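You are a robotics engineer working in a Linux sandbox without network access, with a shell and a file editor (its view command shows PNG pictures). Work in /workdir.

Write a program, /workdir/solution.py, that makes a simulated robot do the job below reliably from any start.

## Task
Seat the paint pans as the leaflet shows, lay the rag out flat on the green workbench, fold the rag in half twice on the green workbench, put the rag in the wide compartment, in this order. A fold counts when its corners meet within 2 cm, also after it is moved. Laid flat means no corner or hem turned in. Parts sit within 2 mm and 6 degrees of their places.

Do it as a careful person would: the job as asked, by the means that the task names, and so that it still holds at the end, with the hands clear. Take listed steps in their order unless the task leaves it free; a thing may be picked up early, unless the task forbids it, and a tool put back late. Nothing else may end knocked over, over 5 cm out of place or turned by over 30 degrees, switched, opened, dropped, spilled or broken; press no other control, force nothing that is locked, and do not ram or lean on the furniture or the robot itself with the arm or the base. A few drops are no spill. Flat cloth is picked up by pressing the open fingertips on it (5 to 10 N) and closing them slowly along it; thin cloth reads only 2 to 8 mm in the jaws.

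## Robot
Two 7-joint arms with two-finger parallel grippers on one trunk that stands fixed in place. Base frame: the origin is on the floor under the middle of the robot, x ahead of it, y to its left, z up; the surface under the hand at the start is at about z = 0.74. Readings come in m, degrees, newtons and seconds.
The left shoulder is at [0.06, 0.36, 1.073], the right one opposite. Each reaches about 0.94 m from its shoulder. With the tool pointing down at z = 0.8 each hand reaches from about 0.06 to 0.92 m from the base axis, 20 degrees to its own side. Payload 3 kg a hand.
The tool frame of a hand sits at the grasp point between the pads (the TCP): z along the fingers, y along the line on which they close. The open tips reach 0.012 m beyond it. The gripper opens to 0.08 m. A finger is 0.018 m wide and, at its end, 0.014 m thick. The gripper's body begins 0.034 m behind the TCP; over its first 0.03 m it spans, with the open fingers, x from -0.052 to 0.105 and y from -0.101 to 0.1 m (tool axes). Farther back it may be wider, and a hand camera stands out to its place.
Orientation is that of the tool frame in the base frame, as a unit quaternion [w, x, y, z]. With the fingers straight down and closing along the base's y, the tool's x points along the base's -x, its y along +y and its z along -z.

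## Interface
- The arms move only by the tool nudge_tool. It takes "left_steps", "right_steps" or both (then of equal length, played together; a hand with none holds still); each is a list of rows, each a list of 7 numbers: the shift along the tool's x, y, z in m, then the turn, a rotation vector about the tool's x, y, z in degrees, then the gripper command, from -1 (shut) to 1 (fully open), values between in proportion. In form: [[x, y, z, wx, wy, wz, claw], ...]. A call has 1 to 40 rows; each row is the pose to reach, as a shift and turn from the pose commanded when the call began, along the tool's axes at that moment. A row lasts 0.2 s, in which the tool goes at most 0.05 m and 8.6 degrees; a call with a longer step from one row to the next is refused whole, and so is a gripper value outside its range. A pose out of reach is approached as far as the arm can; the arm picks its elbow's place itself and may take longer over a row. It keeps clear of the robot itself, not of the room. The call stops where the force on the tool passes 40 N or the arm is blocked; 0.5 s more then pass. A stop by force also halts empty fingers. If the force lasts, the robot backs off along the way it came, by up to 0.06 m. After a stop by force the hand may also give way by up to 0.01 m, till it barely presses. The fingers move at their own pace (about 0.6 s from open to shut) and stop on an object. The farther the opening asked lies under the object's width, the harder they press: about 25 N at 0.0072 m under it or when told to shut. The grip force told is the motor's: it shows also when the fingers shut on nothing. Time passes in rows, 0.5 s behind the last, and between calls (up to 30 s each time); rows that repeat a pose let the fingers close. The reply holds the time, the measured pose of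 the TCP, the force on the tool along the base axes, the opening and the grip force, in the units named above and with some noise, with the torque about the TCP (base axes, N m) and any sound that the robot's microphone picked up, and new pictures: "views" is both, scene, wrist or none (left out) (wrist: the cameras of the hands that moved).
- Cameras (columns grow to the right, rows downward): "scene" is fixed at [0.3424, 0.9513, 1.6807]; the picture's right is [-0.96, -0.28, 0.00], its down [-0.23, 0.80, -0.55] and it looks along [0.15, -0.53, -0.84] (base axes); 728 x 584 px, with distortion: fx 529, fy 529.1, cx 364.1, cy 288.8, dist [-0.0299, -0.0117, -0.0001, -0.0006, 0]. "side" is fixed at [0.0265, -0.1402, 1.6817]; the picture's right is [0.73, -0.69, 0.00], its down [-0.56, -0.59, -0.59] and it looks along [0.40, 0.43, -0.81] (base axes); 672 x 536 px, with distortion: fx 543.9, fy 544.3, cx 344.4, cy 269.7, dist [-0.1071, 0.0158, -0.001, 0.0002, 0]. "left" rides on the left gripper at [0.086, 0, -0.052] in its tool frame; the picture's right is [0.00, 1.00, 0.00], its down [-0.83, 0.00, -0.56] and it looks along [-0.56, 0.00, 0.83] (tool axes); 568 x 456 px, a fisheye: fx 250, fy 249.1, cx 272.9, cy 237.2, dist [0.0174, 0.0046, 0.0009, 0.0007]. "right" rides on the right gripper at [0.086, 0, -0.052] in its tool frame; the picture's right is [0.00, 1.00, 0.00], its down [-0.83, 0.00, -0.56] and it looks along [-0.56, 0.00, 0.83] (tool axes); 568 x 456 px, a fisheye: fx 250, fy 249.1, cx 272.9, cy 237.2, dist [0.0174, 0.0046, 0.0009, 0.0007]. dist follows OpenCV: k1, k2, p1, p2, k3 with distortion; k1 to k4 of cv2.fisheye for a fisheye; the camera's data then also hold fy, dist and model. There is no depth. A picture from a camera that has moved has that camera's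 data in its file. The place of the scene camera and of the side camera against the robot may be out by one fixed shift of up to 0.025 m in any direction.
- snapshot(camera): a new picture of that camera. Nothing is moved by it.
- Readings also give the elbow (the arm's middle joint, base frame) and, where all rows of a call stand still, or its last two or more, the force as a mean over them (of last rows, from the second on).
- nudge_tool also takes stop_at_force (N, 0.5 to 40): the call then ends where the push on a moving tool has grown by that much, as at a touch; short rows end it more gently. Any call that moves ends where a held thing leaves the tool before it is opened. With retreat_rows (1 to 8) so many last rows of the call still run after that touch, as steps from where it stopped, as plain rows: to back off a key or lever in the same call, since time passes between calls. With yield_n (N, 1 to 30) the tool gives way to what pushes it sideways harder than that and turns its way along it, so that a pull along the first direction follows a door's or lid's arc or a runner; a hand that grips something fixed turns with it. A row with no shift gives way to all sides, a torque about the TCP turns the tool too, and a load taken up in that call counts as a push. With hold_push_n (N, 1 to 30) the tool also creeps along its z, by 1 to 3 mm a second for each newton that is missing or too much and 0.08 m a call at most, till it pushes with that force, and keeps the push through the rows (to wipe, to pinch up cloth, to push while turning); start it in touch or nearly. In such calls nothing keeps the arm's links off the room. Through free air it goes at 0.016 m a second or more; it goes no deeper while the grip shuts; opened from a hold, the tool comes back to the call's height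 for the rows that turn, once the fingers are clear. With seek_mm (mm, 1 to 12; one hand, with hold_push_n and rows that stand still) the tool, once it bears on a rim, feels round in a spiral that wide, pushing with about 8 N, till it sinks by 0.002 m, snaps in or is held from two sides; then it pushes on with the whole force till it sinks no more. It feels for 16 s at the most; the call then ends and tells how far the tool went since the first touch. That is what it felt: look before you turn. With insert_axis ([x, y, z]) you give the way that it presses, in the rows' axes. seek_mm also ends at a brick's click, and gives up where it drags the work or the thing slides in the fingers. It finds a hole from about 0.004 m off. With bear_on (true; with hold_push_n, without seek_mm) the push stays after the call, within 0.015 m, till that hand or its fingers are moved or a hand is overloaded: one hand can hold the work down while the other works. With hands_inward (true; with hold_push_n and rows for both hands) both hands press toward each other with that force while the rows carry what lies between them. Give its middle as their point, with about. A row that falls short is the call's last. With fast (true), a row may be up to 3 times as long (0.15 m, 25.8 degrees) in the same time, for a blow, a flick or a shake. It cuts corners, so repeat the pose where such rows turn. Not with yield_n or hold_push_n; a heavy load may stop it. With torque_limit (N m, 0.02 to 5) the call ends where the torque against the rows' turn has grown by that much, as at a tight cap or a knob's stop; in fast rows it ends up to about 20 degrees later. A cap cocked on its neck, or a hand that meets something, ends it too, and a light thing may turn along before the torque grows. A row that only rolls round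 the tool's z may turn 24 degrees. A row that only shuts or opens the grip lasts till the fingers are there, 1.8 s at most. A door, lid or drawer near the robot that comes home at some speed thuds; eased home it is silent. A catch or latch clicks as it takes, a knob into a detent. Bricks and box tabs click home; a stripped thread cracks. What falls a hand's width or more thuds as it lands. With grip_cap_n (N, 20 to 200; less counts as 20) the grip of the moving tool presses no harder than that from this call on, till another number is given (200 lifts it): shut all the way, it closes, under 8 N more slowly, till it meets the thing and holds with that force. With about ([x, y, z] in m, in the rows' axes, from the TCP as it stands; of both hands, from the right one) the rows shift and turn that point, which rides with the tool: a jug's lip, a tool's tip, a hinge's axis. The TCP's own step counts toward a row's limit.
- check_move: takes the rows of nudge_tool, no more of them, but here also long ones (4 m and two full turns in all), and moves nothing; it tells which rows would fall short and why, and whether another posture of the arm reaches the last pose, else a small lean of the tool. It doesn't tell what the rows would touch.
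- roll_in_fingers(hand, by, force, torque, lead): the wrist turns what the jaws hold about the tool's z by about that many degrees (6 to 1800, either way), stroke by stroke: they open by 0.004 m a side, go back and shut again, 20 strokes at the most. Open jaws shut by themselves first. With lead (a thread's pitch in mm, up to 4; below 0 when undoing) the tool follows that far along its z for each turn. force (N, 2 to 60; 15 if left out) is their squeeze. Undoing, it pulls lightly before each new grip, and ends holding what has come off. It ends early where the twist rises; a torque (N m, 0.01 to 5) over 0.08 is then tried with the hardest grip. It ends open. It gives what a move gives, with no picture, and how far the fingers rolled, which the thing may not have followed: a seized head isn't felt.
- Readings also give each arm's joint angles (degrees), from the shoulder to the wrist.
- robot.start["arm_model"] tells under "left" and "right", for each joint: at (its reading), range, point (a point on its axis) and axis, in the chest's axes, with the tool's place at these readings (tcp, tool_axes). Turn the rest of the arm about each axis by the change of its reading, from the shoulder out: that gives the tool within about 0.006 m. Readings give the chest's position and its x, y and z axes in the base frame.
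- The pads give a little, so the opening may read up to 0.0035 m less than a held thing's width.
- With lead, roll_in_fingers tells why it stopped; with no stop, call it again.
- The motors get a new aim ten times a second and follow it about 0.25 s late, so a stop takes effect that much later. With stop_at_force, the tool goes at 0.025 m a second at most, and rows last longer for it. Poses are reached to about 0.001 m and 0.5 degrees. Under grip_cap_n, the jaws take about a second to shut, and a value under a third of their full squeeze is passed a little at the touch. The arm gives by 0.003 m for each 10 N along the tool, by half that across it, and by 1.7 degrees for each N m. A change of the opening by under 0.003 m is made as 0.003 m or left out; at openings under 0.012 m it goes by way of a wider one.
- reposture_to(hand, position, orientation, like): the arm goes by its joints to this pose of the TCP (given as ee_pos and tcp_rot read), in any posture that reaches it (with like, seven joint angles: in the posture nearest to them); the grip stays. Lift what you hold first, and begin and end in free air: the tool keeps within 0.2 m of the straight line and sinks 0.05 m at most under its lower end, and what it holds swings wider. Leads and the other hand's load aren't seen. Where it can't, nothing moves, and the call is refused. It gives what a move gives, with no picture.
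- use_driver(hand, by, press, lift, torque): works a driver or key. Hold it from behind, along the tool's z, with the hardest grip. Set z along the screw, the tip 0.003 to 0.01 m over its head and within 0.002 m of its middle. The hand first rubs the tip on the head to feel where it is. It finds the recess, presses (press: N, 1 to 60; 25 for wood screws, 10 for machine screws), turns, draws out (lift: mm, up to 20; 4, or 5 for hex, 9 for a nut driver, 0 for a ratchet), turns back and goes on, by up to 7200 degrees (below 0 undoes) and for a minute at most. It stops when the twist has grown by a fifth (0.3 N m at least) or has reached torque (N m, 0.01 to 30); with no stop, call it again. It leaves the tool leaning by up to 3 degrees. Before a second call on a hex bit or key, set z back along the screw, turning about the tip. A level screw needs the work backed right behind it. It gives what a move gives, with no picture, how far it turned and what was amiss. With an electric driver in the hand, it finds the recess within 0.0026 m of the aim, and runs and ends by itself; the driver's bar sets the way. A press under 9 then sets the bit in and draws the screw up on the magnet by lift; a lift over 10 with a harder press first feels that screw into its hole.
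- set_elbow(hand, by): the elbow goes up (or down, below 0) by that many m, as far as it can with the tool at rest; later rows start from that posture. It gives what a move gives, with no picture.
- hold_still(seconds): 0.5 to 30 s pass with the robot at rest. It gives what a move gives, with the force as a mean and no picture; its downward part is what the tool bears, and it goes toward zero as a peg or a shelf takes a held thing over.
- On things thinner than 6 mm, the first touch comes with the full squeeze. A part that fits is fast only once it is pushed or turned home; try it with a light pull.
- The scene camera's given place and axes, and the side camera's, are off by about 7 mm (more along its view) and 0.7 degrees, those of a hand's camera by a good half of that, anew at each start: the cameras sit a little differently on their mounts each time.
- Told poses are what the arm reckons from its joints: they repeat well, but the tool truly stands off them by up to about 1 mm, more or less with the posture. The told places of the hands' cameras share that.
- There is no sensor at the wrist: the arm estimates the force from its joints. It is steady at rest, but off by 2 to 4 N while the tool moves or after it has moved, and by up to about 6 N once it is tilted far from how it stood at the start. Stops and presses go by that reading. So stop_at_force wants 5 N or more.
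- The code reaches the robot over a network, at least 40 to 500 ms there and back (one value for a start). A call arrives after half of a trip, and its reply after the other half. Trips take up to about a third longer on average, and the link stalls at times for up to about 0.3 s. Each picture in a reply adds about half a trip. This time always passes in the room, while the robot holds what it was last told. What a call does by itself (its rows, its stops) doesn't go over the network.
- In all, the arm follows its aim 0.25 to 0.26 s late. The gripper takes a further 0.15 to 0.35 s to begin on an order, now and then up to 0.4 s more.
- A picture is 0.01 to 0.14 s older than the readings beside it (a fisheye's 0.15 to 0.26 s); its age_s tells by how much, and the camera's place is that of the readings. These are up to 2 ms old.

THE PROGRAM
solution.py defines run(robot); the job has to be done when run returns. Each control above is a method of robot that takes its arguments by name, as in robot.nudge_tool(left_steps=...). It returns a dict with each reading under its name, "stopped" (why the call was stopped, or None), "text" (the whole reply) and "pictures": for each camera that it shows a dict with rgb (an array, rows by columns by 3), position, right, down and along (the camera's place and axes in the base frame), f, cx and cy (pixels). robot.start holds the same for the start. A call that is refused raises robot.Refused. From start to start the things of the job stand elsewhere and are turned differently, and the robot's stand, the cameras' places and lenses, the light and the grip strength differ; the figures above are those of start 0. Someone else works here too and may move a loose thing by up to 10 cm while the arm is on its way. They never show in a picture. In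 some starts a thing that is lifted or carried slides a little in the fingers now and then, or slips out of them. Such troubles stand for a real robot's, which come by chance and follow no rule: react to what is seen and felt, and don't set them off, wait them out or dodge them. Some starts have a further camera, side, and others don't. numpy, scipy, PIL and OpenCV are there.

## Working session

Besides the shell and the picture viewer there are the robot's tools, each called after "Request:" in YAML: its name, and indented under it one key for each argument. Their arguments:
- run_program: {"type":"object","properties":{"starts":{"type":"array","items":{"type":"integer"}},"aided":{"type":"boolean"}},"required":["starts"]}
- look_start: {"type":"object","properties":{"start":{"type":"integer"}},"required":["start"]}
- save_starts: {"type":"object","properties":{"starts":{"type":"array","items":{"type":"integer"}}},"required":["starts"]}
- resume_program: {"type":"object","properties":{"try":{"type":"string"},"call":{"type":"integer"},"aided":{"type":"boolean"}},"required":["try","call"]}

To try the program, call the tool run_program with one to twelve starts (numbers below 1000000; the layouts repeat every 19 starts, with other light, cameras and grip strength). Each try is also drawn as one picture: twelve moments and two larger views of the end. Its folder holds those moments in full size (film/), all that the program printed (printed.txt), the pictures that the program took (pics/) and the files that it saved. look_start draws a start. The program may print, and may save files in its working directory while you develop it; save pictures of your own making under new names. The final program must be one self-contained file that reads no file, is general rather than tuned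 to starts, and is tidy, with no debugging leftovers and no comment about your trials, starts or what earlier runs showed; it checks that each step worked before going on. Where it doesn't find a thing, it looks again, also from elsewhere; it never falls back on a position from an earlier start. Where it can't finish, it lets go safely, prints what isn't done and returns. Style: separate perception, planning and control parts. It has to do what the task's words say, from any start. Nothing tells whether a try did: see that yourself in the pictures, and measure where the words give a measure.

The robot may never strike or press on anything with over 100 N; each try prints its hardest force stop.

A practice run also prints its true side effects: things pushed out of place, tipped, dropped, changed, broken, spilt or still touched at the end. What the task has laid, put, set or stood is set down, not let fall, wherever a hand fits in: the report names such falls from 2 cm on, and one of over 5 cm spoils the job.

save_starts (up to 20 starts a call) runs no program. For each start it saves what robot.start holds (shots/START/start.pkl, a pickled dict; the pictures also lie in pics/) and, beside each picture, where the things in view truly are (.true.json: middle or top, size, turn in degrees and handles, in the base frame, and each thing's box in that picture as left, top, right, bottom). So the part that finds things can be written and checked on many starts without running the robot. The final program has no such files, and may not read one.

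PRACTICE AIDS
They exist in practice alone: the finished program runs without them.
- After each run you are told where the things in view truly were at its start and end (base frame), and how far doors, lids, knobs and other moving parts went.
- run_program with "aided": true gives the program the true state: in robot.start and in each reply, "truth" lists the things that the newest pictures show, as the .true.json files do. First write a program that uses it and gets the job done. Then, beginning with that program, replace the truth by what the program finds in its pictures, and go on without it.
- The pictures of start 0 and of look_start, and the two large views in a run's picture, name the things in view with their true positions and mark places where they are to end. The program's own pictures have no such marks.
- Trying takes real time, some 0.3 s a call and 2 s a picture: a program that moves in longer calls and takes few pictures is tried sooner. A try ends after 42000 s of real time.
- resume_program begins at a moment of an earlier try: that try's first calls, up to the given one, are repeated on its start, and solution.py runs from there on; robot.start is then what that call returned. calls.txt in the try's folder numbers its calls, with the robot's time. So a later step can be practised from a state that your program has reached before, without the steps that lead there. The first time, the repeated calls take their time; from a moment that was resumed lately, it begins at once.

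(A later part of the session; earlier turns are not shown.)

```bash
cd /workdir && cat src/a_head.py src/k_arms.py src/n_rag.py
```

```text
"""Seats the paint pans, then lays out, folds and stows the rag.

Parts: geometry, perception, planning, control, and the job that ties them together.
Lengths are in metres, angles in degrees, and places in the base frame unless said otherwise.
"""
from copy import copy
from dataclasses import dataclass, replace
from itertools import permutations, product, takewhile

import cv2
import numpy as np
from scipy import ndimage
from scipy.optimize import least_squares, linear_sum_assignment
from scipy.spatial.transform import Rotation

# The robot.
SIDES = {"left": 1, "right": -1}
BENCH_GUESS = 0.74
MAX_OPENING = 0.08
TIP_REACH = 0.012
WRIST_LENGTH = 0.207
FINGER_WIDTH = 0.018
FINGER_PROFILE = ((0.0, 0.014), (0.015, 0.014), (0.031, 0.026), (0.046, 0.026))  # height, thickness
BODY_SPANS = (((-0.052, 0.035), (-0.101, 0.101)), ((0.035, 0.105), (-0.045, 0.045)))  # x, y
CAMERA_PLACE = np.array([0.086, 0.0, -0.052])
CAMERA_AXIS = np.array([-0.563, 0.0, 0.826])

# A pan, in a frame on the middle of its top face with x along its length.
PAN_SIZE = np.array([0.046, 0.028, 0.014])
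PAINT_HALF = np.array([0.02125, 0.0123])

# The paint set, in the frame of the tray: on its top face, amid the swatches, x toward the leaflet.
# Each well lies behind the swatch of its colour; they are listed in the leaflet's order.
SWATCH_HALF = np.array([0.0061, 0.0128])
SWATCHES = np.array([[x, 0.034 * k, 0.0] for x in (0.051, -0.051) for k in range(-2, 3)])
WELLS = SWATCHES + [0.0348, 0.0001, 0.0]
WELL_HALF = np.array([0.0236, 0.0146])
TRAY_LOW, TRAY_HIGH = np.array([-0.084, -0.089]), np.array([0.144, 0.089])
BENCH_LEVEL, BOARD_LEVEL, FLOOR_LEVEL, RIM_LEVEL = -0.0205, -0.0115, -0.0055, 0.0125
COMPARTMENT_MIDDLE = np.array([0.030, 0.2105, FLOOR_LEVEL])
COMPARTMENT_HALF = np.array([0.113, 0.112])
BOARD = (np.array([-0.227, -0.1325, BENCH_LEVEL]), np.array([0.163, 0.3675, BOARD_LEVEL]))
BOX = (np.array([-0.0925, -0.0975, BOARD_LEVEL]), np.array([0.1525, 0.3325, RIM_LEVEL]))
LEAFLET = (np.array([0.205, -0.17, BENCH_LEVEL]), np.array([0.45, 0.39, 0.2]))
RAIL_WIDTH, RAIL_LEVEL, WALL = 0.012, 0.0005, 0.009

# The rag.
RAG_SIDE = 0.315
SQUEEZED_LAYER, PRESSED_LAYER, LOOSE_LAYER = 0.0011, 0.00125, 0.002


class Unfinished(Exception):
    """A step could not be done."""


class Setback(Exception):
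    """The rag has come out of shape or out of the fingers, and has to be laid out anew."""


# ======================================================================================
# Control: the arms
# ======================================================================================

class Arms:
    """Moves the hands through poses and keeps the latest readings."""

    ROW_SHIFT, ROW_TURN, CALL_ROWS, CALL_TURN = 0.045, 8.0, 40, 150.0
    FORCE_ERROR = 4.0

    def __init__(self, robot):
        self.robot = robot
        self.reading = robot.start
        self.yaws = {"left": 0.0, "right": 0.0}
        self.openings = {hand: min(self.width(hand), MAX_OPENING) for hand in self.yaws}
        self.mounts = {hand: Mount() for hand in self.yaws}
        self.tares = {hand: 0.0 for hand in self.yaws}
        chest = Frame(np.array(robot.start["chest position"]), np.array(robot.start["chest axes"]).T)
        self.shoulders = {hand: chest.to_base(robot.start["arm_model"][hand]["point"][0]) for hand in self.yaws}

    def pose(self, hand):
        w, x, y, z = self.reading[hand + "_tcp_rot"]
        frame = Frame(np.array(self.reading[hand + "_ee_pos"], float), Rotation.from_quat([x, y, z, w]).as_matrix())
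        return Pose.of(frame, self.yaws[hand])

    def width(self, hand):
        return self.reading[hand + "_gripper_width"]

    def tare(self, hands):
        """Notes what upward force hands read that stand in free air."""
        for hand in hands:
            self.tares[hand] = float(np.clip(self.reading[hand + "_ft_force"][2], -self.FORCE_ERROR, self.FORCE_ERROR))

    def load(self, hand):
        """How hard a hand bears on what lies under it."""
        return self.reading[hand + "_ft_force"][2] - self.tares[hand]

    def look(self, hand):
        return View(self.robot.snapshot(camera=hand)["pictures"][hand], self.mounts[hand])

    def is_at(self, hand, pose, distance=0.006, angle=3.0):
        now = self.pose(hand)
        return length(now.position - pose.position) < distance and self._angle(now, pose) < angle

    def go(self, hand, *path, **options):
        return self.follow({hand: path}, **options)

    def follow(self, paths, step=ROW_SHIFT, rest=0, push=None, **options):
        """Takes each hand along its poses, all in step, then rests for so many rows. With a push, they bear down meanwhile.

        Gives False if the robot stopped on the way or fell short of it.
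        """
        hands = list(paths)
        if push:
            options["hold_push_n"] = push + float(np.mean([self.tares[hand] for hand in hands]))
        stations = list(zip(*paths.values()))
        stations += stations[-1:] * rest
        while stations:
            starts = [self.pose(hand) for hand in hands]
            rows = self._rows(starts, stations, step)
            turns = [max(map(self._angle, starts, row)) for row in rows[:self.CALL_ROWS]]
            count = next((k for k, turn in enumerate(turns) if turn > self.CALL_TURN), len(turns))
            steps = {hand + "_steps": [self._encode(hand, start, row[k]) for row in rows[:count]]
                     for k, (hand, start) in enumerate(zip(hands, starts))}
            self.reading = self.robot.nudge_tool(**steps, **options)
            for hand, start, end in zip(hands, starts, rows[count - 1]):
                self.yaws[hand] = (start.yaw + end.yaw) / 2
                self.yaws[hand] = self.pose(hand).yaw
            short = any(length(self.pose(hand).position - end.position) > 0.03 for hand, end in zip(hands, rows[count - 1]))
            if self.reading["stopped"] or short:
                return False
            stations = rows[count:]
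        return True

    def grip(self, hands, opening, rows=2, **options):
        """Sets the opening while the hands stand still."""
        return self.follow({hand: [self.pose(hand).opened(opening)] * rows for hand in hands}, **options)

    def slide(self, hand, position, **options):
        """Shifts a hand without turning it, which is the most exact way to move it."""
        return self.go(hand, replace(self.pose(hand), position=position), **options)

    def is_wound(self, hand):
        """Whether the shoulder or the forearm has twisted far round."""
        joints = self.reading[hand + "_joint angles"]
        return abs(joints[2]) > 85 or abs(joints[4]) > 110

    def unwind(self, hand, pose):
        """Goes by the joints to a pose in free air, with the elbow up and the arm untwisted."""
        now = self.pose(hand)
        self.go(hand, now.shifted(at_height(0.3 * (pose.position - now.position), 0.0)).at(pose.position[2]))
        mirror = 1 if hand == "left" else -1
        azimuth = heading(pose.position - self.shoulders[hand])
        x, y, z, w = map(float, Rotation.from_matrix(pose.frame.axes).as_quat())
        like = [-mirror * azimuth, 5.0, 0.0, 140.0, 0.0, 35.0, float(mirror * (pose.yaw - azimuth))]
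        try:
            self.reading = self.robot.reposture_to(hand=hand, position=[*map(float, pose.position)],
                                                   orientation=[w, x, y, z], like=like)
        except self.robot.Refused:
            return
        self.yaws[hand] = pose.yaw

    def _rows(self, starts, stations, step):
        rows = []
        for ends in stations:
            count = max(max(length(b.position - a.position) / step, self._sweep(a, b) / self.ROW_TURN)
                        for a, b in zip(starts, ends))
            count = max(1, int(np.ceil(count - 1e-6)))
            rows += [[a.blend(b, k / count) for a, b in zip(starts, ends)] for k in range(1, count + 1)]
            starts = ends
        return rows

    def _encode(self, hand, start, pose):
        if pose.opening is not None:
            self.openings[hand] = float(np.clip(pose.opening, 0.0, MAX_OPENING))
        change = start.frame.inverse().carrying(pose.frame)
        turn = Rotation.from_matrix(change.axes).as_rotvec(degrees=True)
        return [*map(float, change.origin), *map(float, turn), 2 * self.openings[hand] / MAX_OPENING - 1]

    @staticmethod
    def _sweep(a, b):
        """No less than the angle through which a hand turns on its way between two poses."""
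        leaning = np.radians(max(length(a.lean), length(b.lean)))
        bend, twist = length(np.subtract(b.lean, a.lean)), abs(b.yaw - a.yaw)
        return float(np.sqrt(bend ** 2 + twist ** 2 + bend * twist * leaning))

    @staticmethod
    def _angle(a, b):
        return float(np.degrees(Rotation.from_matrix(a.frame.axes.T @ b.frame.axes).magnitude()))


# ======================================================================================
# Control: seeing and handling the rag
# ======================================================================================

class RagHands:
    """The looks, moves and grips of which the work on the rag is made."""

    SAFE_HEIGHT = 0.15
    LEAST_HOLD = 0.0008
    LIGHT_PUSH, PUSH, FIRM_PUSH, GRIP = 5, 7, 10, 60

    def __init__(self, arms, board):
        self.arms, self.board = arms, board
        self.obstacles = [Block(board, *pair) for pair in (BOARD, BOX, LEAFLET)]
        self.bench = None
        self.front = None
        self.home = None
        self.spot = None

    # Moving and looking.

    def travel(self, goals):
        """Takes empty hands to their poses by way of a height that clears the rag."""
        paths, safe = {}, self.board.origin[2] + BENCH_LEVEL + self.SAFE_HEIGHT
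        for hand, goal in goals.items():
            if self.arms.is_wound(hand):
                self.arms.unwind(hand, self.aside(hand))
            now = self.arms.pose(hand)
            paths[hand] = [now.at(max(now.position[2], safe)), goal.at(max(goal.position[2], safe)), goal]
        self.arms.follow(paths, rest=2)
        return all(self.arms.is_at(hand, goal) for hand, goal in goals.items())

    def wide_holds(self, poses):
        """The holds that swing both hands, well apart and facing each other, from square on to over these poses."""
        near = Hold.of(poses)
        wide = replace(near, half=max(near.half, 0.125), splay=0.0).at(self.bench.z + self.SAFE_HEIGHT)
        square = replace(wide, angle=wide.angle - np.sign(wide.angle) * max(0.0, abs(wide.angle) - 20))
        return [square] + square.swung_to(wide)

    def approach(self, poses):
        """Brings one hand or both to just over their poses. Tells whether they got there."""
        hovers = {hand: pose.shifted(UP * 0.07) for hand, pose in poses.items()}
        if len(poses) == 1:
            self.make_room(*poses)
            return self.travel(hovers)
        holds = self.wide_holds(poses)
        if self.travel(holds[0].poses(poses["left"].opening)):
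            self.arms.follow({hand: path + [hovers[hand]] for hand, path in paths_of(holds).items()}, rest=2)
        return all(self.arms.is_at(hand, hover) for hand, hover in hovers.items())

    def part_hands(self):
        """Swings hands that stand one behind the other back to their own sides."""
        poses = {hand: self.arms.pose(hand) for hand in self.arms.shoulders}
        if (poses["left"].position - poses["right"].position)[1] < 0.22:
            self.arms.follow(paths_of(self.wide_holds(poses)[::-1]))

    def aside(self, hand, distance=0.36):
        """A pose in which a hand is out of the other's way and out of its pictures."""
        return Pose(self.board.to_base([-0.1, BOARD[0][1] - 0.25 + distance * SIDES[hand], 0.26]), -30.0 * SIDES[hand])

    def is_aside(self, hand):
        beyond = self.arms.pose(hand).position - self.aside(hand).position
        return beyond[1] * SIDES[hand] > -0.03 and beyond[2] > -0.03

    def make_room(self, hand):
        """Takes the other hand out of this one's way."""
        for other in set(SIDES) - {hand}:
            if not self.is_aside(other):
                self.travel({other: self.aside(other).opened(0.05)})

    def view_from(self, pose):
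        self.travel({"left": pose} if self.is_aside("right") else {"left": pose, "right": self.aside("right")})
        return self.arms.look("left")

    def over(self, point, height=0.4):
        """The pose, within the left arm's reach, that best looks down on a point."""
        pose = overhead(point, height)
        offset = at_height(pose.position - self.arms.shoulders["left"], 0.0)
        return pose.shifted(-max(0.0, length(offset) - 0.69) * unit(offset))

    def locate_bench(self):
        """Finds the free part of the bench, and on it the home for the rag, in easy reach of both arms."""
        for x in (-0.08, 0.05, -0.15):
            view = self.view_from(self.over(self.board.to_base([x, BOARD[0][1] - 0.25, BENCH_LEVEL]), 0.42))
            self.bench = find_bench(view, self.board)
            if self.bench is not None:
                shoulder = self.bench.frame.to_local(self.arms.shoulders["left"])
                self.front = max(self.bench.low[0], shoulder[0] + 0.225)
                self.home = self.spot = self.bench.place(max(shoulder[0] + 0.525, self.front + 0.24), self.bench.low[1] + 0.205)
                return
        raise Unfinished("the free part of the workbench was not found")

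    def edge(self, site):
        """The frame on the bench's right-hand edge at a site, counted from as near the front as the arms work well."""
        return self.bench.edge(self.front + site)

    def look(self, layers=1, height=0.4):
        """Sees the whole rag from straight above."""
        elsewhere = iter(([0.0, 0.04, 0.0], [-0.14, 0.04, 0.0], [0.14, 0.04, 0.0]) * 2)
        for _ in range(6):
            pose = self.over(self.spot, height)
            cloth = Cloth(self.view_from(pose), self.bench, layers)
            if cloth.outline is None:
                self.spot, height = self.home + next(elsewhere), 0.44
                continue
            self.spot = at_height(cloth.middle, self.bench.z)
            if length(self.over(self.spot, height).position - pose.position) < (0.02 if cloth.cut_off else 0.06):
                return cloth
        raise Unfinished("the rag was not found on the workbench")

    def tip_gap(self, pad, corner_heading):
        """How far apart the four tips of the folded rag lie."""
        corner = pad.corner_frame(corner_heading)
        return float(np.mean([Tips(self.view_from(pose), corner).gap for pose in plan_tip_views(corner)]))

    def thicknesses(self, pad, corner_heading):
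        """How high the folded rag stands under a light push, near three of its corners."""
        heights = []
        for pose in plan_feeling(pad.corner_frame(corner_heading), self.arms.shoulders["left"]):
            if self.press({"left": pose}):
                self.arms.grip(["left"], None, rows=4, push=self.PUSH)
                heights.append(self.arms.pose("left").position[2] - TIP_REACH - pad.area.z)
        return heights

    def corners_meet(self, pad, corner_heading):
        """Whether the tips that show lie together, and no layer feels turned in."""
        heights = self.thicknesses(pad, corner_heading)
        return (not heights or np.ptp(heights) < MOST_UNEVENNESS) and self.tip_gap(pad, corner_heading) < MOST_GAP

    # Handling.

    def holding(self):
        return [hand for hand, opening in self.arms.openings.items() if opening == 0 and self.arms.width(hand) > self.LEAST_HOLD]

    def touch_height(self, layers=1):
        """The height of the TCP at which the fingertips are just clear of so many layers."""
        return self.bench.z + TIP_REACH + 0.006 + layers * PRESSED_LAYER

    def press(self, poses):
        """Sets the fingertips on the cloth. Tells whether the hands got there."""
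        if not self.approach(poses):
            return False
        self.arms.tare(poses)
        self.touch_down(poses, self.PUSH)
        return True

    def touch_down(self, poses, push):
        """Lowers the fingertips till they bear on the cloth."""
        self.arms.follow({hand: [pose.shifted(UP * 0.006)] for hand, pose in poses.items()}, step=0.022)
        for _ in range(3):
            self.arms.grip(poses, None, rows=9, push=push)
            if min(map(self.arms.load, poses)) > push / 2:
                return

    def tamp(self, corners, middle, layers=1):
        """Presses corners down, so that one that stands up is laid outward."""
        plans = [plan_tamp(corner, unit(middle - corner), self.arms.shoulders, self.touch_height(layers)) for corner in corners]
        for hand, path in sorted(plans, key=lambda plan: plan[0]):
            self.make_room(hand)
            if self.travel({hand: path[0]}):
                self.arms.tare([hand])
                self.arms.go(hand, *path[1:], step=0.013)
                self.arms.grip([hand], None, rows=6, push=self.PUSH)

    def pinch(self, poses):
        """Presses the open fingers on the cloth and shuts them, more firmly again after a miss. Tells whether all hands hold it."""
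        if not self.press(poses):
            return False
        self.arms.grip(poses, 0.0, push=self.PUSH, grip_cap_n=self.GRIP)
        for _ in range(2):
            for hand in sorted(set(poses) - set(self.holding())):
                self.arms.go(hand, poses[hand].shifted(UP * 0.015).opened(None))
                self.arms.grip([hand], poses[hand].opening)
                self.touch_down({hand: poses[hand]}, self.FIRM_PUSH)
                self.arms.grip([hand], 0.0, push=self.FIRM_PUSH, grip_cap_n=self.GRIP)
        return set(self.holding()) == set(poses)

    def slide(self, slide):
        """Moves the cloth over the bench under the fingertips, which keeps its layers together."""
        arms = self.arms
        if self.press(slide.poses):
            arms.follow({hand: slide.path(arms.pose(hand)) for hand in slide.poses}, rest=1, push=self.PUSH)
        self.rise(slide.poses, 0.07)
        self.part_hands()

    def take(self, grasp, layers):
        """Grips cloth that juts over the edge. Tells whether just its layers are in the fingers, and backs out if not."""
        arms, hand, way_in = self.arms, grasp.hand, grasp.way_in()
        if not self.travel({hand: way_in[0]}):
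            return False
        if arms.go(hand, *way_in[1:3], step=0.012, rest=1) and arms.go(hand, *way_in[3:], step=0.007, rest=1):
            arms.go(hand, *grasp.closing(), rest=2, grip_cap_n=self.GRIP)
            arms.grip([hand], 0.0, rows=4)
            if (layers - 0.5) * SQUEEZED_LAYER < arms.width(hand) < 2 * layers * SQUEEZED_LAYER:
                return True
            arms.go(hand, *grasp.closing()[-3::-1])
        arms.go(hand, *way_in[::-1], step=0.012)
        return False

    def carry(self, paths, **options):
        """Follows the paths with the rag. Tells whether all hands still hold it."""
        self.arms.follow(paths, **options)
        return set(paths) <= set(self.holding())

    def rise(self, hands, height):
        return self.carry({hand: [self.arms.pose(hand).shifted(UP * height)] for hand in hands}, step=0.025)

    def spread(self, hands, forward, opening=0.05, onward=0.02):
        """Lets go on the bench so that the fingers smooth their pleat out toward the free edge."""
        arms = self.arms
        arms.tare(hands)
        arms.grip(hands, None, rows=6, push=self.LIGHT_PUSH)
        strokes = [(width / 2, width) for width in np.linspace(0.012, opening, round(opening / 0.006))] + [(opening / 2 + onward, opening)]
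        arms.follow({hand: [arms.pose(hand).shifted(at_height(forward * advance, 0.0)).opened(width)
                            for advance, width in strokes] for hand in hands}, step=0.008, rest=2, push=self.LIGHT_PUSH)
        self.rise(hands, 0.08)

    def release(self, hands, forward):
        """Opens the fingers a little while drawing them off the cloth, whose held edge then drops flat."""
        self.arms.follow({hand: [self.arms.pose(hand).shifted(at_height(advance * forward, rise)).opened(opening)
                                 for advance, rise, opening in RELEASE] for hand in hands}, step=0.01)
        self.rise(hands, 0.07)

    def let_go(self):
        """Lowers what the hands still hold onto the bench, opens them and takes them clear."""
        arms, hands = self.arms, list(self.arms.shoulders)
        lowered = {hand: [arms.pose(hand).at(min(arms.pose(hand).position[2], self.bench.z + 0.05))] for hand in self.holding()}
        if lowered:
            arms.follow(lowered, step=0.02)
        arms.grip(hands, 0.05)
        self.rise(hands, 0.06)
        self.part_hands()
```

```bash
cd /workdir && cat src/o_rag_work.py src/z_job.py src/i_plan_fold.py
```

```text
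# ======================================================================================
# Control: laying out, folding and stowing the rag
# ======================================================================================

class RagWork(RagHands):
    """Opens the rag out on the bench, folds it twice and lays it in the wide compartment."""

    MOST_STEPS, MOST_MENDS = 70, 10
    # Where the bench's right-hand edge is used.
    CORNER_SITE, STRIP_SITE, PAD_SITE = 0.28, 0.19, 0.125

    # Opening the rag out.

    def lay_flat(self):
        """Works on the rag till it lies flat. Gives it, and the way in which it was last drawn out."""
        progress, mends = Progress(), 0
        for _ in range(self.MOST_STEPS):
            cloth = self.look()
            mends += 1
            if is_flat(cloth):
                curled = curled_corners(cloth, self.view_from(self.over(self.spot + 0.22 * self.bench.frame.axes[:, 1])))
                if not curled or mends > self.MOST_MENDS:
                    return cloth, progress.drawn
                self.uncurl(cloth, curled)
            elif turned_corners(cloth) and mends <= self.MOST_MENDS:
                self.turn_out(cloth, turned_corners(cloth))
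            else:
                self.lay_anew(cloth, progress)
                mends = 0
        raise Unfinished("the rag does not lie flat")

    def lay_anew(self, cloth, progress):
        """Takes the rag up and draws it out over the bench."""
        pinch = plan_opening(cloth, progress, self.arms.shoulders, self.obstacles, self.touch_height())
        if pinch is None:
            raise Unfinished("the rag lies out of reach")
        if self.pinch(pinch.poses):
            progress.note_lay(cloth, pinch, self.lay_by_both(pinch) if len(pinch.poses) == 2 else self.lay_by_one(pinch))
        else:
            progress.missed += [pose.position for hand, pose in pinch.poses.items() if hand not in self.holding()]
            self.let_go()

    def guard_corner(self, cloth, corner, jut):
        """Turns the rag toward having a corner jut over the edge. Once it does, sets the right hand's fingers just
        over it and the left hand's on the rag, and gives the poses in which the left hand draws it back."""
        arms, edge = self.arms, self.edge(self.CORNER_SITE)
        slide, juts = plan_corner_slide(cloth.middle, corner, jut, edge, self.touch_height())
        self.slide(slide)
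        self.spot = slide.goal
        guard, draw = plan_corner_draw(jut, edge, self.touch_height())
        if not juts or not self.press({"right": guard, **draw.poses}):
            return []
        touch = arms.pose("right").position
        for height in (0.006, GUARD_GAP):
            arms.slide("right", touch + UP * height)
        return draw.path(arms.pose("left"))

    def draw(self, path):
        self.arms.grip(["left"], None, rows=4, push=self.FIRM_PUSH)
        self.arms.go("left", *path, rest=1, push=self.FIRM_PUSH)

    def turn_out(self, cloth, corners):
        """Unfolds a turned-in corner by drawing it through between the edge and the fingers."""
        corner = min(corners, key=lambda corner: corner[1])
        path = self.guard_corner(cloth, corner, float(np.clip(2 * cloth.gaps([corner])[0], 0.036, 0.06)))
        if path:
            self.draw(path)
            self.rise(SIDES, 0.07)

    def uncurl(self, cloth, corners):
        """Takes the curl out of a corner by bending it down over the edge in two places."""
        path = self.guard_corner(cloth, min(corners, key=lambda corner: corner[1]), CURL_JUT)
        if path:
            for stretch in (path[:2], path[2:]):
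                self.arms.go("right", *plan_corner_bend(self.edge(self.CORNER_SITE)), step=0.008)
                self.draw(stretch)
            self.rise(SIDES, 0.07)

    def lay_by_one(self, pinch):
        """Draws the rag out along the bench with the one hand that holds it. Gives the way it was drawn."""
        arms = self.arms
        for hand in self.holding():
            self.rise(pinch.poses, max(0.0, self.bench.z + self.SAFE_HEIGHT - arms.pose(hand).position[2]))
            self.part_hands()
            self.make_room(hand)
            path, forward = plan_lone_lay(hand, pinch, arms.shoulders[hand], replace(self.bench.frame, origin=self.home))
            raised = arms.pose(hand).blend(path[0], 0.3).at(path[0].position[2])
            if self.carry({hand: [raised, path[0]]}, step=0.03, rest=5) and self.carry({hand: path[1:]}, step=0.018):
                self.spread([hand], forward)
                self.spot = self.home
                return forward
        self.let_go()
        return np.zeros(2)

    def lay_by_both(self, pinch):
        """Hangs the rag from both hands and draws it out, free edge first. Gives the way it was drawn."""
        stations = HEM_LAY if pinch.is_hem else LONG_LAY
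        taken = Hold.of({hand: self.arms.pose(hand) for hand in pinch.poses})
        way = 1 if pinch.outward @ toward(taken.angle) > 0 else -1
        hanging = replace(taken, middle=self.home + UP * stations[0][1], angle=self.board.yaw)
        lifted = taken.at(self.bench.z + 0.27)
        if not (self.rise(pinch.poses, 0.05) and self.carry(paths_of([lifted] + lifted.swung_to(hanging)), step=0.03)):
            return self.lay_by_one(pinch)
        half = self.tauten(hanging, RAG_SIDE / 2 - SETBACK if pinch.is_hem else 0.16)
        holds = replace(hanging, half=half, splay=0.0 if half > 0.07 else taken.splay).laying(stations, way, self.bench.z)
        if len(self.holding()) < 2 or not self.carry(paths_of(holds[:1]), step=0.025, rest=5):
            return self.lay_by_one(pinch)
        if not self.carry(paths_of(holds[1:]), step=0.015):
            self.arms.follow(paths_of(holds[-1:]), step=0.015)
        self.spread(pinch.poses, way * toward(hanging.angle))
        self.spot = self.home
        return way * toward(hanging.angle)

    def tauten(self, hold, most):
        """Draws the hands apart till the cloth between them is straight. Gives half of their distance."""
        if hold.half > most - 0.008:
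            return hold.half
        if self.arms.follow(paths_of([replace(hold, half=most - 0.003)]), step=0.005, stop_at_force=6):
            return most - 0.003
        return length(self.arms.pose("left").position - self.arms.pose("right").position) / 2 - 0.003

    # Folding.

    def fold_once(self, cloth, drawn):
        """Halves the flat rag. Gives the strip, and 1 if its fold lies toward the back of the bench or -1 if toward the front."""
        taken, way = plan_first_fold(cloth, drawn, self.touch_height())
        forward = way * toward(self.board.yaw)
        self.spot = self.home + at_height(0.04 * forward, 0.0)
        holds = replace(taken, middle=self.spot, angle=self.board.yaw).laying(FOLD_LAY, way, self.bench.z)
        lifted = taken.at(holds[0].middle[2])
        if not (self.pinch(taken.poses(0.05)) and self.carry(paths_of([lifted]), step=0.015)
                and self.carry(paths_of(lifted.swung_to(holds[0])), step=0.02, rest=5) and self.carry(paths_of(holds[1:]), step=0.015)):
            raise Setback("the rag is not folded")
        self.release(SIDES, forward)
        strip = self.look(2)
        if not has_shape(strip, RAG_SIDE, HALF_SIDE, 0.009):
            raise Setback("the first fold is not true")
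        return strip, way

    def fold_again(self, strip, way):
        """Turns the right-hand end of the strip over onto the other. Gives the pad, and the heading of its four corners."""
        arms, edge = self.arms, self.edge(self.STRIP_SITE)
        span = np.sort(side_lengths(strip.quad()))[2:].mean()
        for _ in range(5):
            line = strip_line(strip, way, edge)
            slide = plan_strip_slide(line, way, edge, self.touch_height(2))
            if slide is not None:
                self.slide(slide)
                self.spot = edge.to_base([STRIP_OFFSET * way, HALF_SIDE, 0.0])
            else:
                grasp = EdgeGrasp("right", on_edge(line, edge))
                self.travel({"left": self.over(line.origin, 0.33)})
                if self.take(grasp, 2):
                    break
            strip = self.look(2)
        else:
            raise Setback("the rag is not folded a second time")
        band = grasp.frame.moved([0.0, HALF_SIDE, 0.0])
        far_end = HALF_SIDE + Cloth(arms.look("left"), self.bench, 2).reach(band)
        self.travel({"left": self.aside("left", 0.5)})
        if not self.carry({"right": grasp.arc(far_end, span, -STRIP_DRIFT * way)}, step=0.012, rest=2):
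            raise Setback("the rag is not folded a second time")
        self.release(["right"], grasp.frame.axes[:2, 1])
        self.spot = band.to_base([STRIP_OFFSET * way, far_end - 1.5 * HALF_SIDE, 0.0])
        corner_heading, pad = grasp.frame.yaw + 90 + 45 * way, self.look(4, 0.3)
        self.tamp([max(pad.quad(), key=lambda corner: corner @ toward(corner_heading))], pad.middle, 4)
        pad = self.look(4, 0.3)
        if not has_shape(pad, HALF_SIDE, HALF_SIDE, 0.012):
            raise Setback("the second fold is not true")
        return pad, corner_heading

    # Stowing.

    def take_corners(self, pad, corner_heading):
        """Takes the pad into the left hand by its four corners, which holds them together."""
        edge = self.edge(self.PAD_SITE)
        self.travel({"right": self.aside("right", 0.75)})
        for _ in range(5):
            diagonal = pad_diagonal(pad, corner_heading)
            slide = plan_pad_slide(diagonal, edge, self.arms.shoulders["left"], self.touch_height(6))
            if slide is not None:
                self.slide(slide)
                self.spot, corner_heading = slide.goal, edge.yaw - 90
            elif self.take(plan_corner_grasp(on_edge(diagonal, edge), self.arms.shoulders["left"]), 4):
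                return
            pad = self.look(4, 0.3)
        raise Setback("the folded rag could not be taken up")

    def stow(self, tray):
        """Lays the held pad into the wide compartment."""
        taken, path = self.arms.pose("left"), plan_stow(tray)
        hanging = Pose(taken.position + self.bench.frame.axes @ [0.0, 0.1, 0.27], taken.yaw)
        lift = [taken.shifted(UP * 0.03), taken.blend(hanging, 0.5).shifted([0.0, -0.02, 0.02]), hanging]
        if (self.carry({"left": lift}, step=0.018, rest=3) and self.carry({"left": path[:1]}, step=0.03, rest=6)
                and self.carry({"left": path[1:]}, step=0.012, rest=1)):
            self.release(["left"], unit(path[-1].lean))
        floor = compartment(tray)
        pad = Cloth(self.view_from(self.over(floor.frame.origin, 0.3)), floor, 4, paleness)
        if pad.outline is None or not has_shape(pad, HALF_SIDE, HALF_SIDE, 0.02):
            raise Setback("the rag does not lie folded in the compartment")
        if not self.corners_meet(pad, tray.yaw + 135):
            raise Setback("the rag is in the compartment, but its corners do not meet")
        self.travel({"left": self.aside("left")})

    def fetch(self, tray, hue):
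        """Takes the rag back onto the bench if it lies in the box."""
        for _ in range(4):
            view = self.view_from(self.over(tray.to_base([0.03, 0.12, 0.0])))
            spot = max(fetching_spots(tray), key=lambda spot: cover(view, spot, hue))
            if cover(view, spot, hue) < 0.4:
                return
            pose = Pose(at_height(spot, spot[2] - self.bench.z + self.touch_height(4)), tray.yaw, opening=0.06)
            if self.pinch({"left": pose}):
                self.lay_by_one(Pinch({"left": pose}, tray.axes[:2, 1], 0.0))
            else:
                self.let_go()


# ======================================================================================
# The job
# ======================================================================================

def put_rag_away(rag, pans, rounds=12):
    """Lays the rag flat, folds it twice and stows it; begins again where one of these goes wrong."""
    rag.locate_bench()
    carried = None
    for rounds_left in reversed(range(rounds)):
        try:
            if carried:
                rag.fetch(pans.sight_tray(), carried.hue)
                pans.seat_all()
                carried = None
            strip, way = rag.fold_once(*rag.lay_flat())
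            pad, corner_heading = rag.fold_again(strip, way)
            if rounds_left and not rag.corners_meet(pad, corner_heading):
                raise Setback("the corners of the folded rag do not meet")
            tray = pans.sight_tray()
            rag.take_corners(pad, corner_heading)
            carried = pad
            rag.stow(tray)
            return
        except Setback as setback:
            reason = str(setback)
            print(f"Setback: {reason}.")
            rag.let_go()
    raise Unfinished(reason)


def run(robot):
    arms = Arms(robot)
    pans, rag = PanWork(arms, "left"), None
    try:
        arms.go("right", Pose(arms.shoulders["right"] + [0.39, 0.16, -0.05], 0.0))
        pans.run()
        rag = RagWork(arms, pans.board)
        put_rag_away(rag, pans)
        print("The pans are seated, and the rag lies folded in the wide compartment.")
    except Exception as trouble:
        (rag or pans).let_go()
        print(f"Not done: {trouble}." + ("" if rag else " The rag has not been laid out, folded or stowed."))


# ======================================================================================
# Planning: sliding, folding and stowing the rag
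# ======================================================================================

# The first fold hangs the rag by its middle line and lays it down: advance, height, lean.
FOLD_LAY = ((-0.24, 0.192, 15), (-0.228, 0.172, 15), (-0.09, 0.148, 5), (-0.04, 0.12, 5), (0.02, 0.06, 10), (0.07, 0.03, 20))
# The second fold turns one end over like a page: share of the way, height, outward lean.
FOLD_ARC = ((0.04, 0.03, 30), (0.25, 0.075, 15), (0.5, 0.09, 0), (0.75, 0.065, -15), (0.92, 0.03, -25), (1.0, 0.016, -25))
# The folded rag hangs by its four corners and is laid along a diagonal of the compartment.
STOW_LAY = ((-0.146, 0.25, 15), (-0.136, 0.205, 15), (-0.046, 0.165, 25), (0.024, 0.09, 30), (0.061, 0.046, 30))
# Where the under fingertip holds cloth that juts over the bench's edge: inward, height.
EDGE_HOLD = (-0.006, 0.002)
RELEASE = ((0.005, 0.0, 0.02), (0.015, 0.002, 0.03), (0.02, 0.005, 0.03), (0.05, 0.03, 0.03))  # advance, rise, opening
RELEASE_CREEP = 0.002
HALF_SIDE, HALF_DIAGONAL = RAG_SIDE / 2, RAG_SIDE / np.sqrt(2)
SLIDE_OPENING = 0.07
GUARD_GAP = 0.0012
MOST_GAP, MOST_UNEVENNESS = 0.0195, 0.0012
CURL_JUT, STRIP_JUT, PAD_JUT = 0.034, 0.028, 0.038
# The top half of the first fold comes out this much too long.
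FOLD_EXCESS = 0.006
# Toward its open side: where the strip is taken, and how far the taken end is led as it turns over.
STRIP_OFFSET, STRIP_DRIFT = 0.012, 0.004


@dataclass(frozen=True)
class Slide:
    """A move of cloth over the bench under pressing fingers: a pivot goes to a goal, and all turns about it."""
    poses: dict
    pivot: np.ndarray
    goal: np.ndarray
    turn: float

    def path(self, pose):
        """The poses, a short step apart, of a hand that sets out from this one."""
        shift = at_height(self.goal - self.pivot, 0.0)
        radius = max(length((start.position - self.pivot)[:2]) for start in self.poses.values())
        count = 1 + int(max((length(shift) + radius * np.radians(abs(self.turn))) / 0.008, abs(self.turn) / 5))
        return [replace(pose, position=self.pivot + share * shift + turned(UP * share * self.turn) @ (pose.position - self.pivot),
                        yaw=pose.yaw + share * self.turn) for share in np.arange(1, count + 1) / count]


@dataclass(frozen=True)
class EdgeGrasp:
    """A grasp of cloth that juts over the bench's edge, with one finger under it and one over it.

    Its frame lies on the edge, with y along the cloth. The hand leans outward, and by its swing along the edge.
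    """
    hand: str
    frame: Frame
    lean: float = 35.0
    swing: float = 0.0

    def pose(self, inward, height, lean, opening=None):
        """The pose with the tip of the under finger at this place."""
        pose = Pose(np.zeros(3), self.frame.yaw, (self.frame.axes @ [self.swing, -lean, 0.0])[:2], opening)
        _, closing, along = pose.frame.axes.T
        return pose.shifted(self.frame.to_base([0.0, inward, height]) - TIP_REACH * along + closing * (opening or 0.002) / 2)

    def way_in(self):
        """The poses that take the under finger round the edge, as deep as the other one allows."""
        depth = 0.01 - MAX_OPENING * np.sin(np.radians(self.lean))
        places = ((-0.048, 0.05), (-0.048, depth), (-0.014, depth), (-0.01, -0.01), EDGE_HOLD)
        return [self.pose(*place, self.lean, MAX_OPENING) for place in places]

    def closing(self):
        """The poses that shut the fingers while the under one stands still."""
        return [self.pose(*EDGE_HOLD, self.lean, opening) for opening in (*np.linspace(0.072, 0.014, 8), 0.0, 0.0)]

    def arc(self, far_end, span, drift):
        """The poses that bring the held end of a strip of this span onto its far end, which lies so far inward."""
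        start = EDGE_HOLD[0]
        way = 2 * (far_end - start) - span - RELEASE_CREEP
        return [self.pose(start + share * way, height, lean).shifted(share * drift * self.frame.axes[:, 0])
                for share, height, lean in FOLD_ARC]


def has_shape(cloth, long, short, slack):
    """Whether the rag's outline is a rectangle with these sides, so that its layers lie true on each other."""
    quad = cloth.quad()
    misfit = abs(np.sort(side_lengths(quad)) - [short, short, long, long]).max()
    return misfit < slack and skew(quad) < 0.015 and cloth.size > 0.92 * long * short


def plan_tip_views(corner):
    """The poses that look closely at a corner from outside: aslant, and steeply."""
    target, yaw = corner.to_base([0.0085, 0.0, 0.004]), wrapped(corner.yaw, -90)
    return [viewpoint(target, yaw, pitch, distance) for pitch, distance in ((-15, 0.125), (26, 0.15))]


def plan_feeling(corner, shoulder):
    """The poses in which shut fingers feel the folded rag inside its corner of tips, and inside the two next to it."""
    aside = HALF_DIAGONAL / 2 - 0.038
    spots = [corner.to_base([x, y, TIP_REACH + 0.006]) for x, y in ((0.029, 0.0), (HALF_DIAGONAL / 2, aside), (HALF_DIAGONAL / 2, -aside))]
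    return [Pose(spot, wrapped(corner.yaw + 90, easiest_yaw("left", spots[0] - shoulder), 180), opening=0.0) for spot in spots]


def plan_corner_slide(middle, corner, jut, edge, z):
    """The next turn of the open rag toward having this corner jut over the edge, and whether it is the last."""
    middle = at_height(middle, z)
    angle = wrapped(heading(corner - middle[:2]) + 90, edge.yaw)
    if abs(angle - edge.yaw) < 60:
        goal = edge.to_base([0.0, length(corner - middle[:2]) - jut, 0.0])
        return Slide(Hold(middle, angle, 0.145).poses(SLIDE_OPENING), middle, goal, edge.yaw - angle), True
    way = np.sign(edge.yaw - angle)
    start = wrapped(angle, edge.yaw - 15 * way, 90)
    goal = edge.to_base([0.03, HALF_DIAGONAL + 0.02, 0.0])
    return Slide(Hold(middle, start, 0.145).poses(SLIDE_OPENING), middle, goal, edge.yaw + 45 * way - start), False


def plan_corner_draw(jut, edge, z):
    """The pose of shut fingers that guard a jutting corner, and the slide that draws it through under them."""
    guard = Pose(at_height(edge.to_base([0.0, 0.007, 0.0]), z), edge.yaw + 90, opening=0.0)
    pull = Pose(at_height(edge.to_base([0.0, 2 * HALF_DIAGONAL - jut - 0.065, 0.0]), z), edge.yaw - 90, opening=0.045)
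    return guard, Slide({"left": pull}, pull.position, pull.position + (jut + 0.022) * edge.axes[:, 1], 0.0)


def plan_corner_bend(edge):
    """The poses in which shut fingers push a jutting corner down just beyond the edge, and rise again."""
    return [Pose(edge.to_base([0.0, -0.0145, TIP_REACH + height]), edge.yaw + 90) for height in (0.006, -0.006, -0.006, 0.025)]


def plan_first_fold(cloth, drawn, z):
    """The hold on the ends of the line along which the rag is halved, and the way to lay it: 1 forward, -1 backward.

    The hem that was last held comes to lie underneath.
    """
    quad = cloth.quad()
    middles = (quad + np.roll(quad, 1, axis=0)) / 2
    holds = [Hold(at_height((a + b) / 2, z), wrapped(heading(a - b) - 90, 0.0, 180), length(a - b) / 2 - SETBACK)
             for a, b in (middles[::2], middles[1::2])]
    hold = min(holds, key=lambda hold: abs(hold.angle))
    way = -1 if drawn @ toward(hold.angle) < 0 else 1
    return replace(hold, middle=hold.middle - at_height(way * FOLD_EXCESS / 2 * toward(hold.angle), 0.0)), way


def strip_line(strip, way, edge):
    """The frame at the far end of the once folded rag, on the line along which it is taken."""
    frame = strip.frame(edge.yaw)
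    return frame.moved([-STRIP_OFFSET * way, strip.reach(frame), 0.0])


def plan_strip_slide(line, way, edge, z):
    """The slide that lets the near end of the strip jut over the edge, or None if it does."""
    goal = edge.to_base([0.0, RAG_SIDE - STRIP_JUT, 0.0])
    off = edge.to_local(line.to_base([0.0, -RAG_SIDE, 0.0])) + [0.0, STRIP_JUT, 0.0]
    if abs(off[0]) < 0.015 and abs(off[1]) < 0.007 and abs(line.yaw - edge.yaw) < 4:
        return None
    hold = Hold(at_height(line.to_base([STRIP_OFFSET * way, -HALF_SIDE, 0.0]), z), line.yaw, 0.095)
    return Slide(hold.poses(SLIDE_OPENING), line.origin, goal, edge.yaw - line.yaw)


def on_edge(frame, edge):
    """The frame moved along its y to where it meets the edge."""
    return frame.moved([0.0, -edge.to_local(frame.origin)[1] / (frame.axes[:, 1] @ edge.axes[:, 1]), 0.0])


def pad_diagonal(pad, corner_heading):
    """The frame in the middle of the twice folded rag whose y points away from its four corners."""
    return pad.frame(corner_heading + 45).moved(np.zeros(3), UP * 45)


def plan_pad_slide(diagonal, edge, shoulder, z):
    """The slide that lets the four corners jut over the edge, or None if they do."""
    goal, turn = edge.to_base([0.0, HALF_DIAGONAL / 2 - PAD_JUT, 0.0]), wrapped(edge.yaw - diagonal.yaw)
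    off = edge.to_local(diagonal.origin) - edge.to_local(goal)
    if abs(off[0]) < 0.015 and abs(off[1]) < 0.006 and abs(turn) < 6:
        return None
    yaw = wrapped(diagonal.yaw + 45, heading(goal - shoulder) - 45 - turn / 2, 90)
    return Slide({"left": Pose(at_height(diagonal.origin, z), yaw, opening=SLIDE_OPENING)}, diagonal.origin, goal, turn)


def plan_corner_grasp(frame, shoulder):
    """The left hand's grasp of the four corners, leaning outward as far as its arm reaches."""
    grasps = [EdgeGrasp("left", frame, lean, swing) for lean, swing in ((35, -10), (33, -13), (30, -15), (27, -15))]
    return next((grasp for grasp in grasps if length(grasp.way_in()[1].backed(WRIST_LENGTH).position - shoulder) < 0.79), grasps[-1])


def compartment(tray):
    return Area(tray.moved(COMPARTMENT_MIDDLE), -COMPARTMENT_HALF, COMPARTMENT_HALF)


def plan_stow(tray):
    """The poses that lay the hanging pad into the compartment, toward the corner nearest the left arm."""
    line = compartment(tray).frame.moved(np.zeros(3), UP * 135)
    return [Pose(line.to_base([advance, 0.0, height]), line.yaw - 270, lean * toward(line.yaw)) for advance, height, lean in STOW_LAY]


def fetching_spots(tray):
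    """Places in the box where both fingers can close on level ground: in the wide compartment, and along the rows of pans."""
    floor = [tray.to_base(COMPARTMENT_MIDDLE + [x, y, 0.0]) for x, y in product(np.linspace(-0.05, 0.05, 5), repeat=2)]
    return floor + [seat_frame(tray, well).origin for well in (1, 2, 3, 6, 7, 8)]
```

```bash
cd /workdir && cat dev/hooks_rag.py dev/full_rag.py dev/ragonly.py dev/dbg.py
```

```text
def _sp(p): return f"{np.round(p.position*1e3).astype(int)} y{p.yaw:.0f}"
def _mm(a): return np.round(np.asarray(a)*1e3).astype(int)
_LOOKS=[]
def _rt():
    t=TRUTH.get('rag'); return (None,None,None) if not t else (np.array(t['own_corners']),t['lies_open'],t['top_z'])
def _cs():
    c=_rt()[0]
    if c is None: return ''
    d=sorted(length(c[i]-c[j]) for i in range(4) for j in range(i)); w=d[1] if d[-1]>.15 else d[-1]
    return 'gap %.0f x %s y %s z %s top %.0f'%(w*1e3,_mm(c[:,0]),_mm(c[:,1]),_mm(c[:,2]-.74),(_rt()[2]-.74)*1e3)
_ci=Cloth.__init__
def _cinit(s,view,area,layers=1,tone=warmth):
    _ci(s,view,area,layers,tone); s.view=view; s.layers=layers
    if tone is paleness: _lk(None,s,tag='== stowed')
Cloth.__init__=_cinit
def _save(c,tag):
    v=c.view; _LOOKS.append(dict(rgb=v.rgb.astype(np.uint8),told=(v.told.origin,v.told.axes),focal=v.focal,middle=v.middle,lens=v.lens,err=v.mount.error,
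      bench=(c.area.frame.origin,c.area.frame.axes,c.area.low,c.area.high),truth=_rt(),call=CALLS[0],tag=tag,pinch=[],layers=c.layers))
    _pickle.dump(_LOOKS,open('looks.pkl','wb'))
def _lk(s,c,*a,tag='look'):
    _save(c,tag); t=_rt()
    if c.outline is None: return log(tag,len(_LOOKS)-1,'NONE',_cs())
    q=c.quad()
    log(tag,len(_LOOKS)-1,'L%d size %.2f'%(c.layers,c.size/.315**2),_mm(np.linalg.norm(q-np.roll(q,1,0),axis=1)),'cut' if c.cut_off else '',
        _cs() if c.layers>1 else 'open %s %s ears %s'%(t[1],t[2],('FLAT' if is_flat(c) else 'WHOLE' if is_whole(c) else 'OPEN')+' %s z %s'%(_mm(c.gaps(q)),None if t[0] is None else _mm(t[0][:,2]-.74)) if is_open(c) else ''),'t %.0f'%s.arms.reading['clock'] if s else '')
traced(RagWork,'look',_lk)
def _pb(s,poses,*a):
    c=_rt()[0]; s._d=''
    if _LOOKS: _LOOKS[-1]['pinch']=[p.position for p in poses.values()]; _pickle.dump(_LOOKS,open('looks.pkl','wb'))
    if c is not None:
        for p in poses.values():
            d=np.linalg.norm(c[:,:2]-p.position[:2],axis=1); s._d+=' c%d@%.0f'%(d.argmin(),d.min()*1e3)
traced(RagWork,'pinch',lambda s,r,poses,*a: log('  pinch',r,*[f"{h[0]} {_sp(p)} w{s.arms.width(h)*1e3:.1f}" for h,p in poses.items()],s._d),_pb)
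traced(RagWork,'tamp',None,lambda s,*a: log('  tamp'))
traced(RagWork,'fetch',None,lambda s,*a: log('== FETCH'))
traced(RagWork,'lay_by_one',None,lambda s,p: log('  LAY BY ONE',s.holding()))
traced(RagWork,'slide',None,lambda s,d: log('  slide',_mm(d.pivot[:2]),_mm(d.goal[:2]),'%.0f'%d.turn))
traced(RagWork,'take',lambda s,r,g,n: log('  take',r,g.hand,_mm(g.frame.origin[:2]),'yaw %.1f lean %.0f'%(g.frame.yaw,g.lean),'w %.1f'%(s.arms.width(g.hand)*1e3)))
traced(RagWork,'carry',lambda s,r,p: r or any(s.arms.openings[h] for h in p) or log('  LOST',[round(s.arms.width(h)*1e3,1) for h in p]))
traced(RagWork,'approach',lambda s,r,g: r or log('APPROACH FAILED',[(h,_sp(p),_sp(s.arms.pose(h))) for h,p in g.items()]))
traced(RagWork,'travel',lambda s,r,g,*a: r or log('TRAVEL FAILED',[(h,_sp(p),_sp(s.arms.pose(h))) for h,p in g.items()]))
traced(RagWork,'locate_bench',lambda s,r: log('bench',_mm(s.bench.place(*s.bench.low))))
traced(RagWork,'fold_once',None,lambda s,c,d: log('== flat',np.round(d,1)))
traced(EdgeGrasp,'arc',None,lambda s,f,L,d: log('  arc far %.0f span %.0f'%((s.frame.origin[1]+f)*1e3,L*1e3),_cs()))
traced(Arms,'unwind',lambda s,r,h,p: log('UNWIND',h,s.reading[h+'_joint angles']))
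_si=Setback.__init__
Setback.__init__=lambda s,m: (log('== SETBACK',m),_si(s,m))[1]
def _setup(robot):
    robot=_Spy(robot); arms=Arms(robot); w=PanWork(arms,'left')
    arms.go('right',Pose(np.array([.45,-.2,1.02]),0.)); w.locate_tray()
    return arms,w,RagWork(arms,w.board)
def _resume(robot,tray=(.547,.4305,.7605),err=None):
    robot=_Spy(robot); arms=Arms(robot)
    for h,m in (('left',-70),('right',70)): arms.yaws[h]=m; arms.yaws[h]=arms.pose(h).yaw
    board=Frame.level(tray,0); r=RagWork(arms,board)
    if err is not None: arms.mounts['left'].error=np.array(err)
    r.bench=Area(board.moved([0,BOARD[0][1],BENCH_LEVEL]),np.array([-.262,-.493]),np.array([.548,0])); r.front=max(-.262,.285-tray[0]); r.spot=r.home=r.bench.place(max(.585-tray[0],-.022),-.283)
    return arms,r
_po=plan_opening
def plan_opening(*a):
    p=_po(*a)
    if p: log('  plan','hem' if p.is_hem else 'stretch' if len(p.poses)==2 else 'lone' if p.score<.5 else 'inner','%.2f'%p.score,'out',np.round(p.outward,1))
    return p
_cc=curled_corners
def curled_corners(cloth,other):
    T=_rt()[0]; b=cloth.box()
    class C: pass
    c=C(); c.view=other; c.area=cloth.area; c.layers=0; _save(c,'other')
    log('  curls est',_mm([cloth.tip_height(k,other) for k in b]),'true',None if T is None else _mm([T[np.linalg.norm(T[:,:2]-k,axis=1).argmin(),2]-.74 for k in b]))
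    return _cc(cloth,other)
traced(RagWork,'uncurl',None,lambda s,*a: log('  uncurl'))
traced(RagWork,'turn_out',None,lambda s,*a: log('  turn out'))
traced(RagWork,'draw',None,lambda s,*a: log('  draw',s.arms.reading['left_joint angles']))
_tg=RagWork.tip_gap
def _tg2(s,pad,h):
    corner=pad.corner_frame(h); gs=[]; tag='close' if pad.area is not s.bench else 'padc'
    for pose in plan_tip_views(corner):
        class C: pass
        c=C(); c.view=s.view_from(pose); c.area=s.bench; c.layers=0; _save(c,tag)
        _LOOKS[-1].update(corner=(corner.origin,corner.axes),diag=True); _pickle.dump(_LOOKS,open('looks.pkl','wb'))
        gs.append(Tips(c.view,corner).gap)
    log('== tips',tag,_mm(gs),_cs())
    if tag=='close' and _FORCE: _FORCE.pop(); return 1.
    return float(np.mean(gs))
RagWork.tip_gap=_tg2
RagWork.MOST_STEPS=22
_N=[0]; _lf=RagWork.lay_flat; _FORCE=[]
def _lf2(s):
    _N[0]+=1
    if _N[0]>2: raise Unfinished('dev cap')
    return _lf(s)
RagWork.lay_flat=_lf2
# rag only, logs feel + tips; both checks always run
def _cm(s,pad,h):
    corner=pad.corner_frame(h); hs=s.thicknesses(pad,h)
    log('== feel',np.round(np.array(hs)*1e3,1),'box' if pad.area is not s.bench else 'bench',_cs())
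    g=s.tip_gap(pad,h)
    return (not hs or np.ptp(hs)<MOST_UNEVENNESS) and g<MOST_GAP
RagWork.corners_meet=_cm
_ga0=_Spy.__getattr__
def _ga(s,n):
    f=_ga0(s,n)
    def g(**kw):
        before={h:s.rep[h+'_ee_pos'] for h in SIDES} if 'rep' in s.__dict__ and 'left_ee_pos' in s.rep else None
        rep=f(**kw)
        if 'passed its limit' in (rep.get('stopped') or ''):
            import traceback
            log('   WHERE',[x.name for x in traceback.extract_stack()[-9:-1] if x.name!='g'],before,rep['stopped'][:330])
        return rep
    return g
_Spy.__getattr__=_ga
def run(robot):
    arms,pans,rag=_setup(robot); pans.seat_all=lambda: None
    try: put_rag_away(rag,pans)
    except Unfinished as e: log('== UNFINISHED',e)
    log('== DONE',_cs())


# ---------------- dev only ----------------
import time as _time, pickle as _pickle
np.set_printoptions(suppress=True,precision=2,linewidth=170)
_T0=_time.time(); NAMES='purple pink red orange yellow black brown green teal blue'.split()
TRUTH={}; CALLS=[0]
class _Spy:
    def __init__(s,r): s._r=r; s.start=r.start; s.Refused=r.Refused; s._t(r.start)
    def _t(s,rep):
        for t in rep.get('truth') or []:
            o=TRUTH.get(t['name'])
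            if o and 'middle' in o and 'middle' in t and t['name'] in ('paint leaflet','sketch box','paint board','blue t-shirt') and length(np.subtract(o['middle'],t['middle']))>.0021: log('   MOVED',t['name'],o['middle'],t['middle'])
            TRUTH[t['name']]=t
    def __getattr__(s,n):
        def f(**kw):
            rep=getattr(s._r,n)(**kw); CALLS[0]+=1; s._t(rep)
            st=rep.get('stopped') or ''
            if st and 'changed by as much' not in st: log('   stopped:',st[8:90])
            if 'passed its limit' in st: log('   FORCE',n,{k:v for k,v in kw.items() if 'steps' not in k},[(h,rep[h+'_ee_pos'],rep[h+'_ft_force'],rep[h+'_joint angles']) for h in SIDES])
            for ln in rep['text'].split('\n'):
                if 'short' in ln and not rep.get('stopped'): log('   SHORT',ln[:260])
                if 'sound' in ln or 'heard' in ln: log('   SOUND',ln[:100])
            s.rep=rep
            return rep
        return f
def log(*a):
    with open('log.txt','a') as f: print('[%d]'%CALLS[0],*a,file=f)
def traced(cls,name,after=None,before=None):
    f=getattr(cls,name)
    def g(self,*a,**k):
        if before: before(self,*a)
        r=f(self,*a,**k)
        if after: after(self,r,*a)
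        return r
    setattr(cls,name,g)
```

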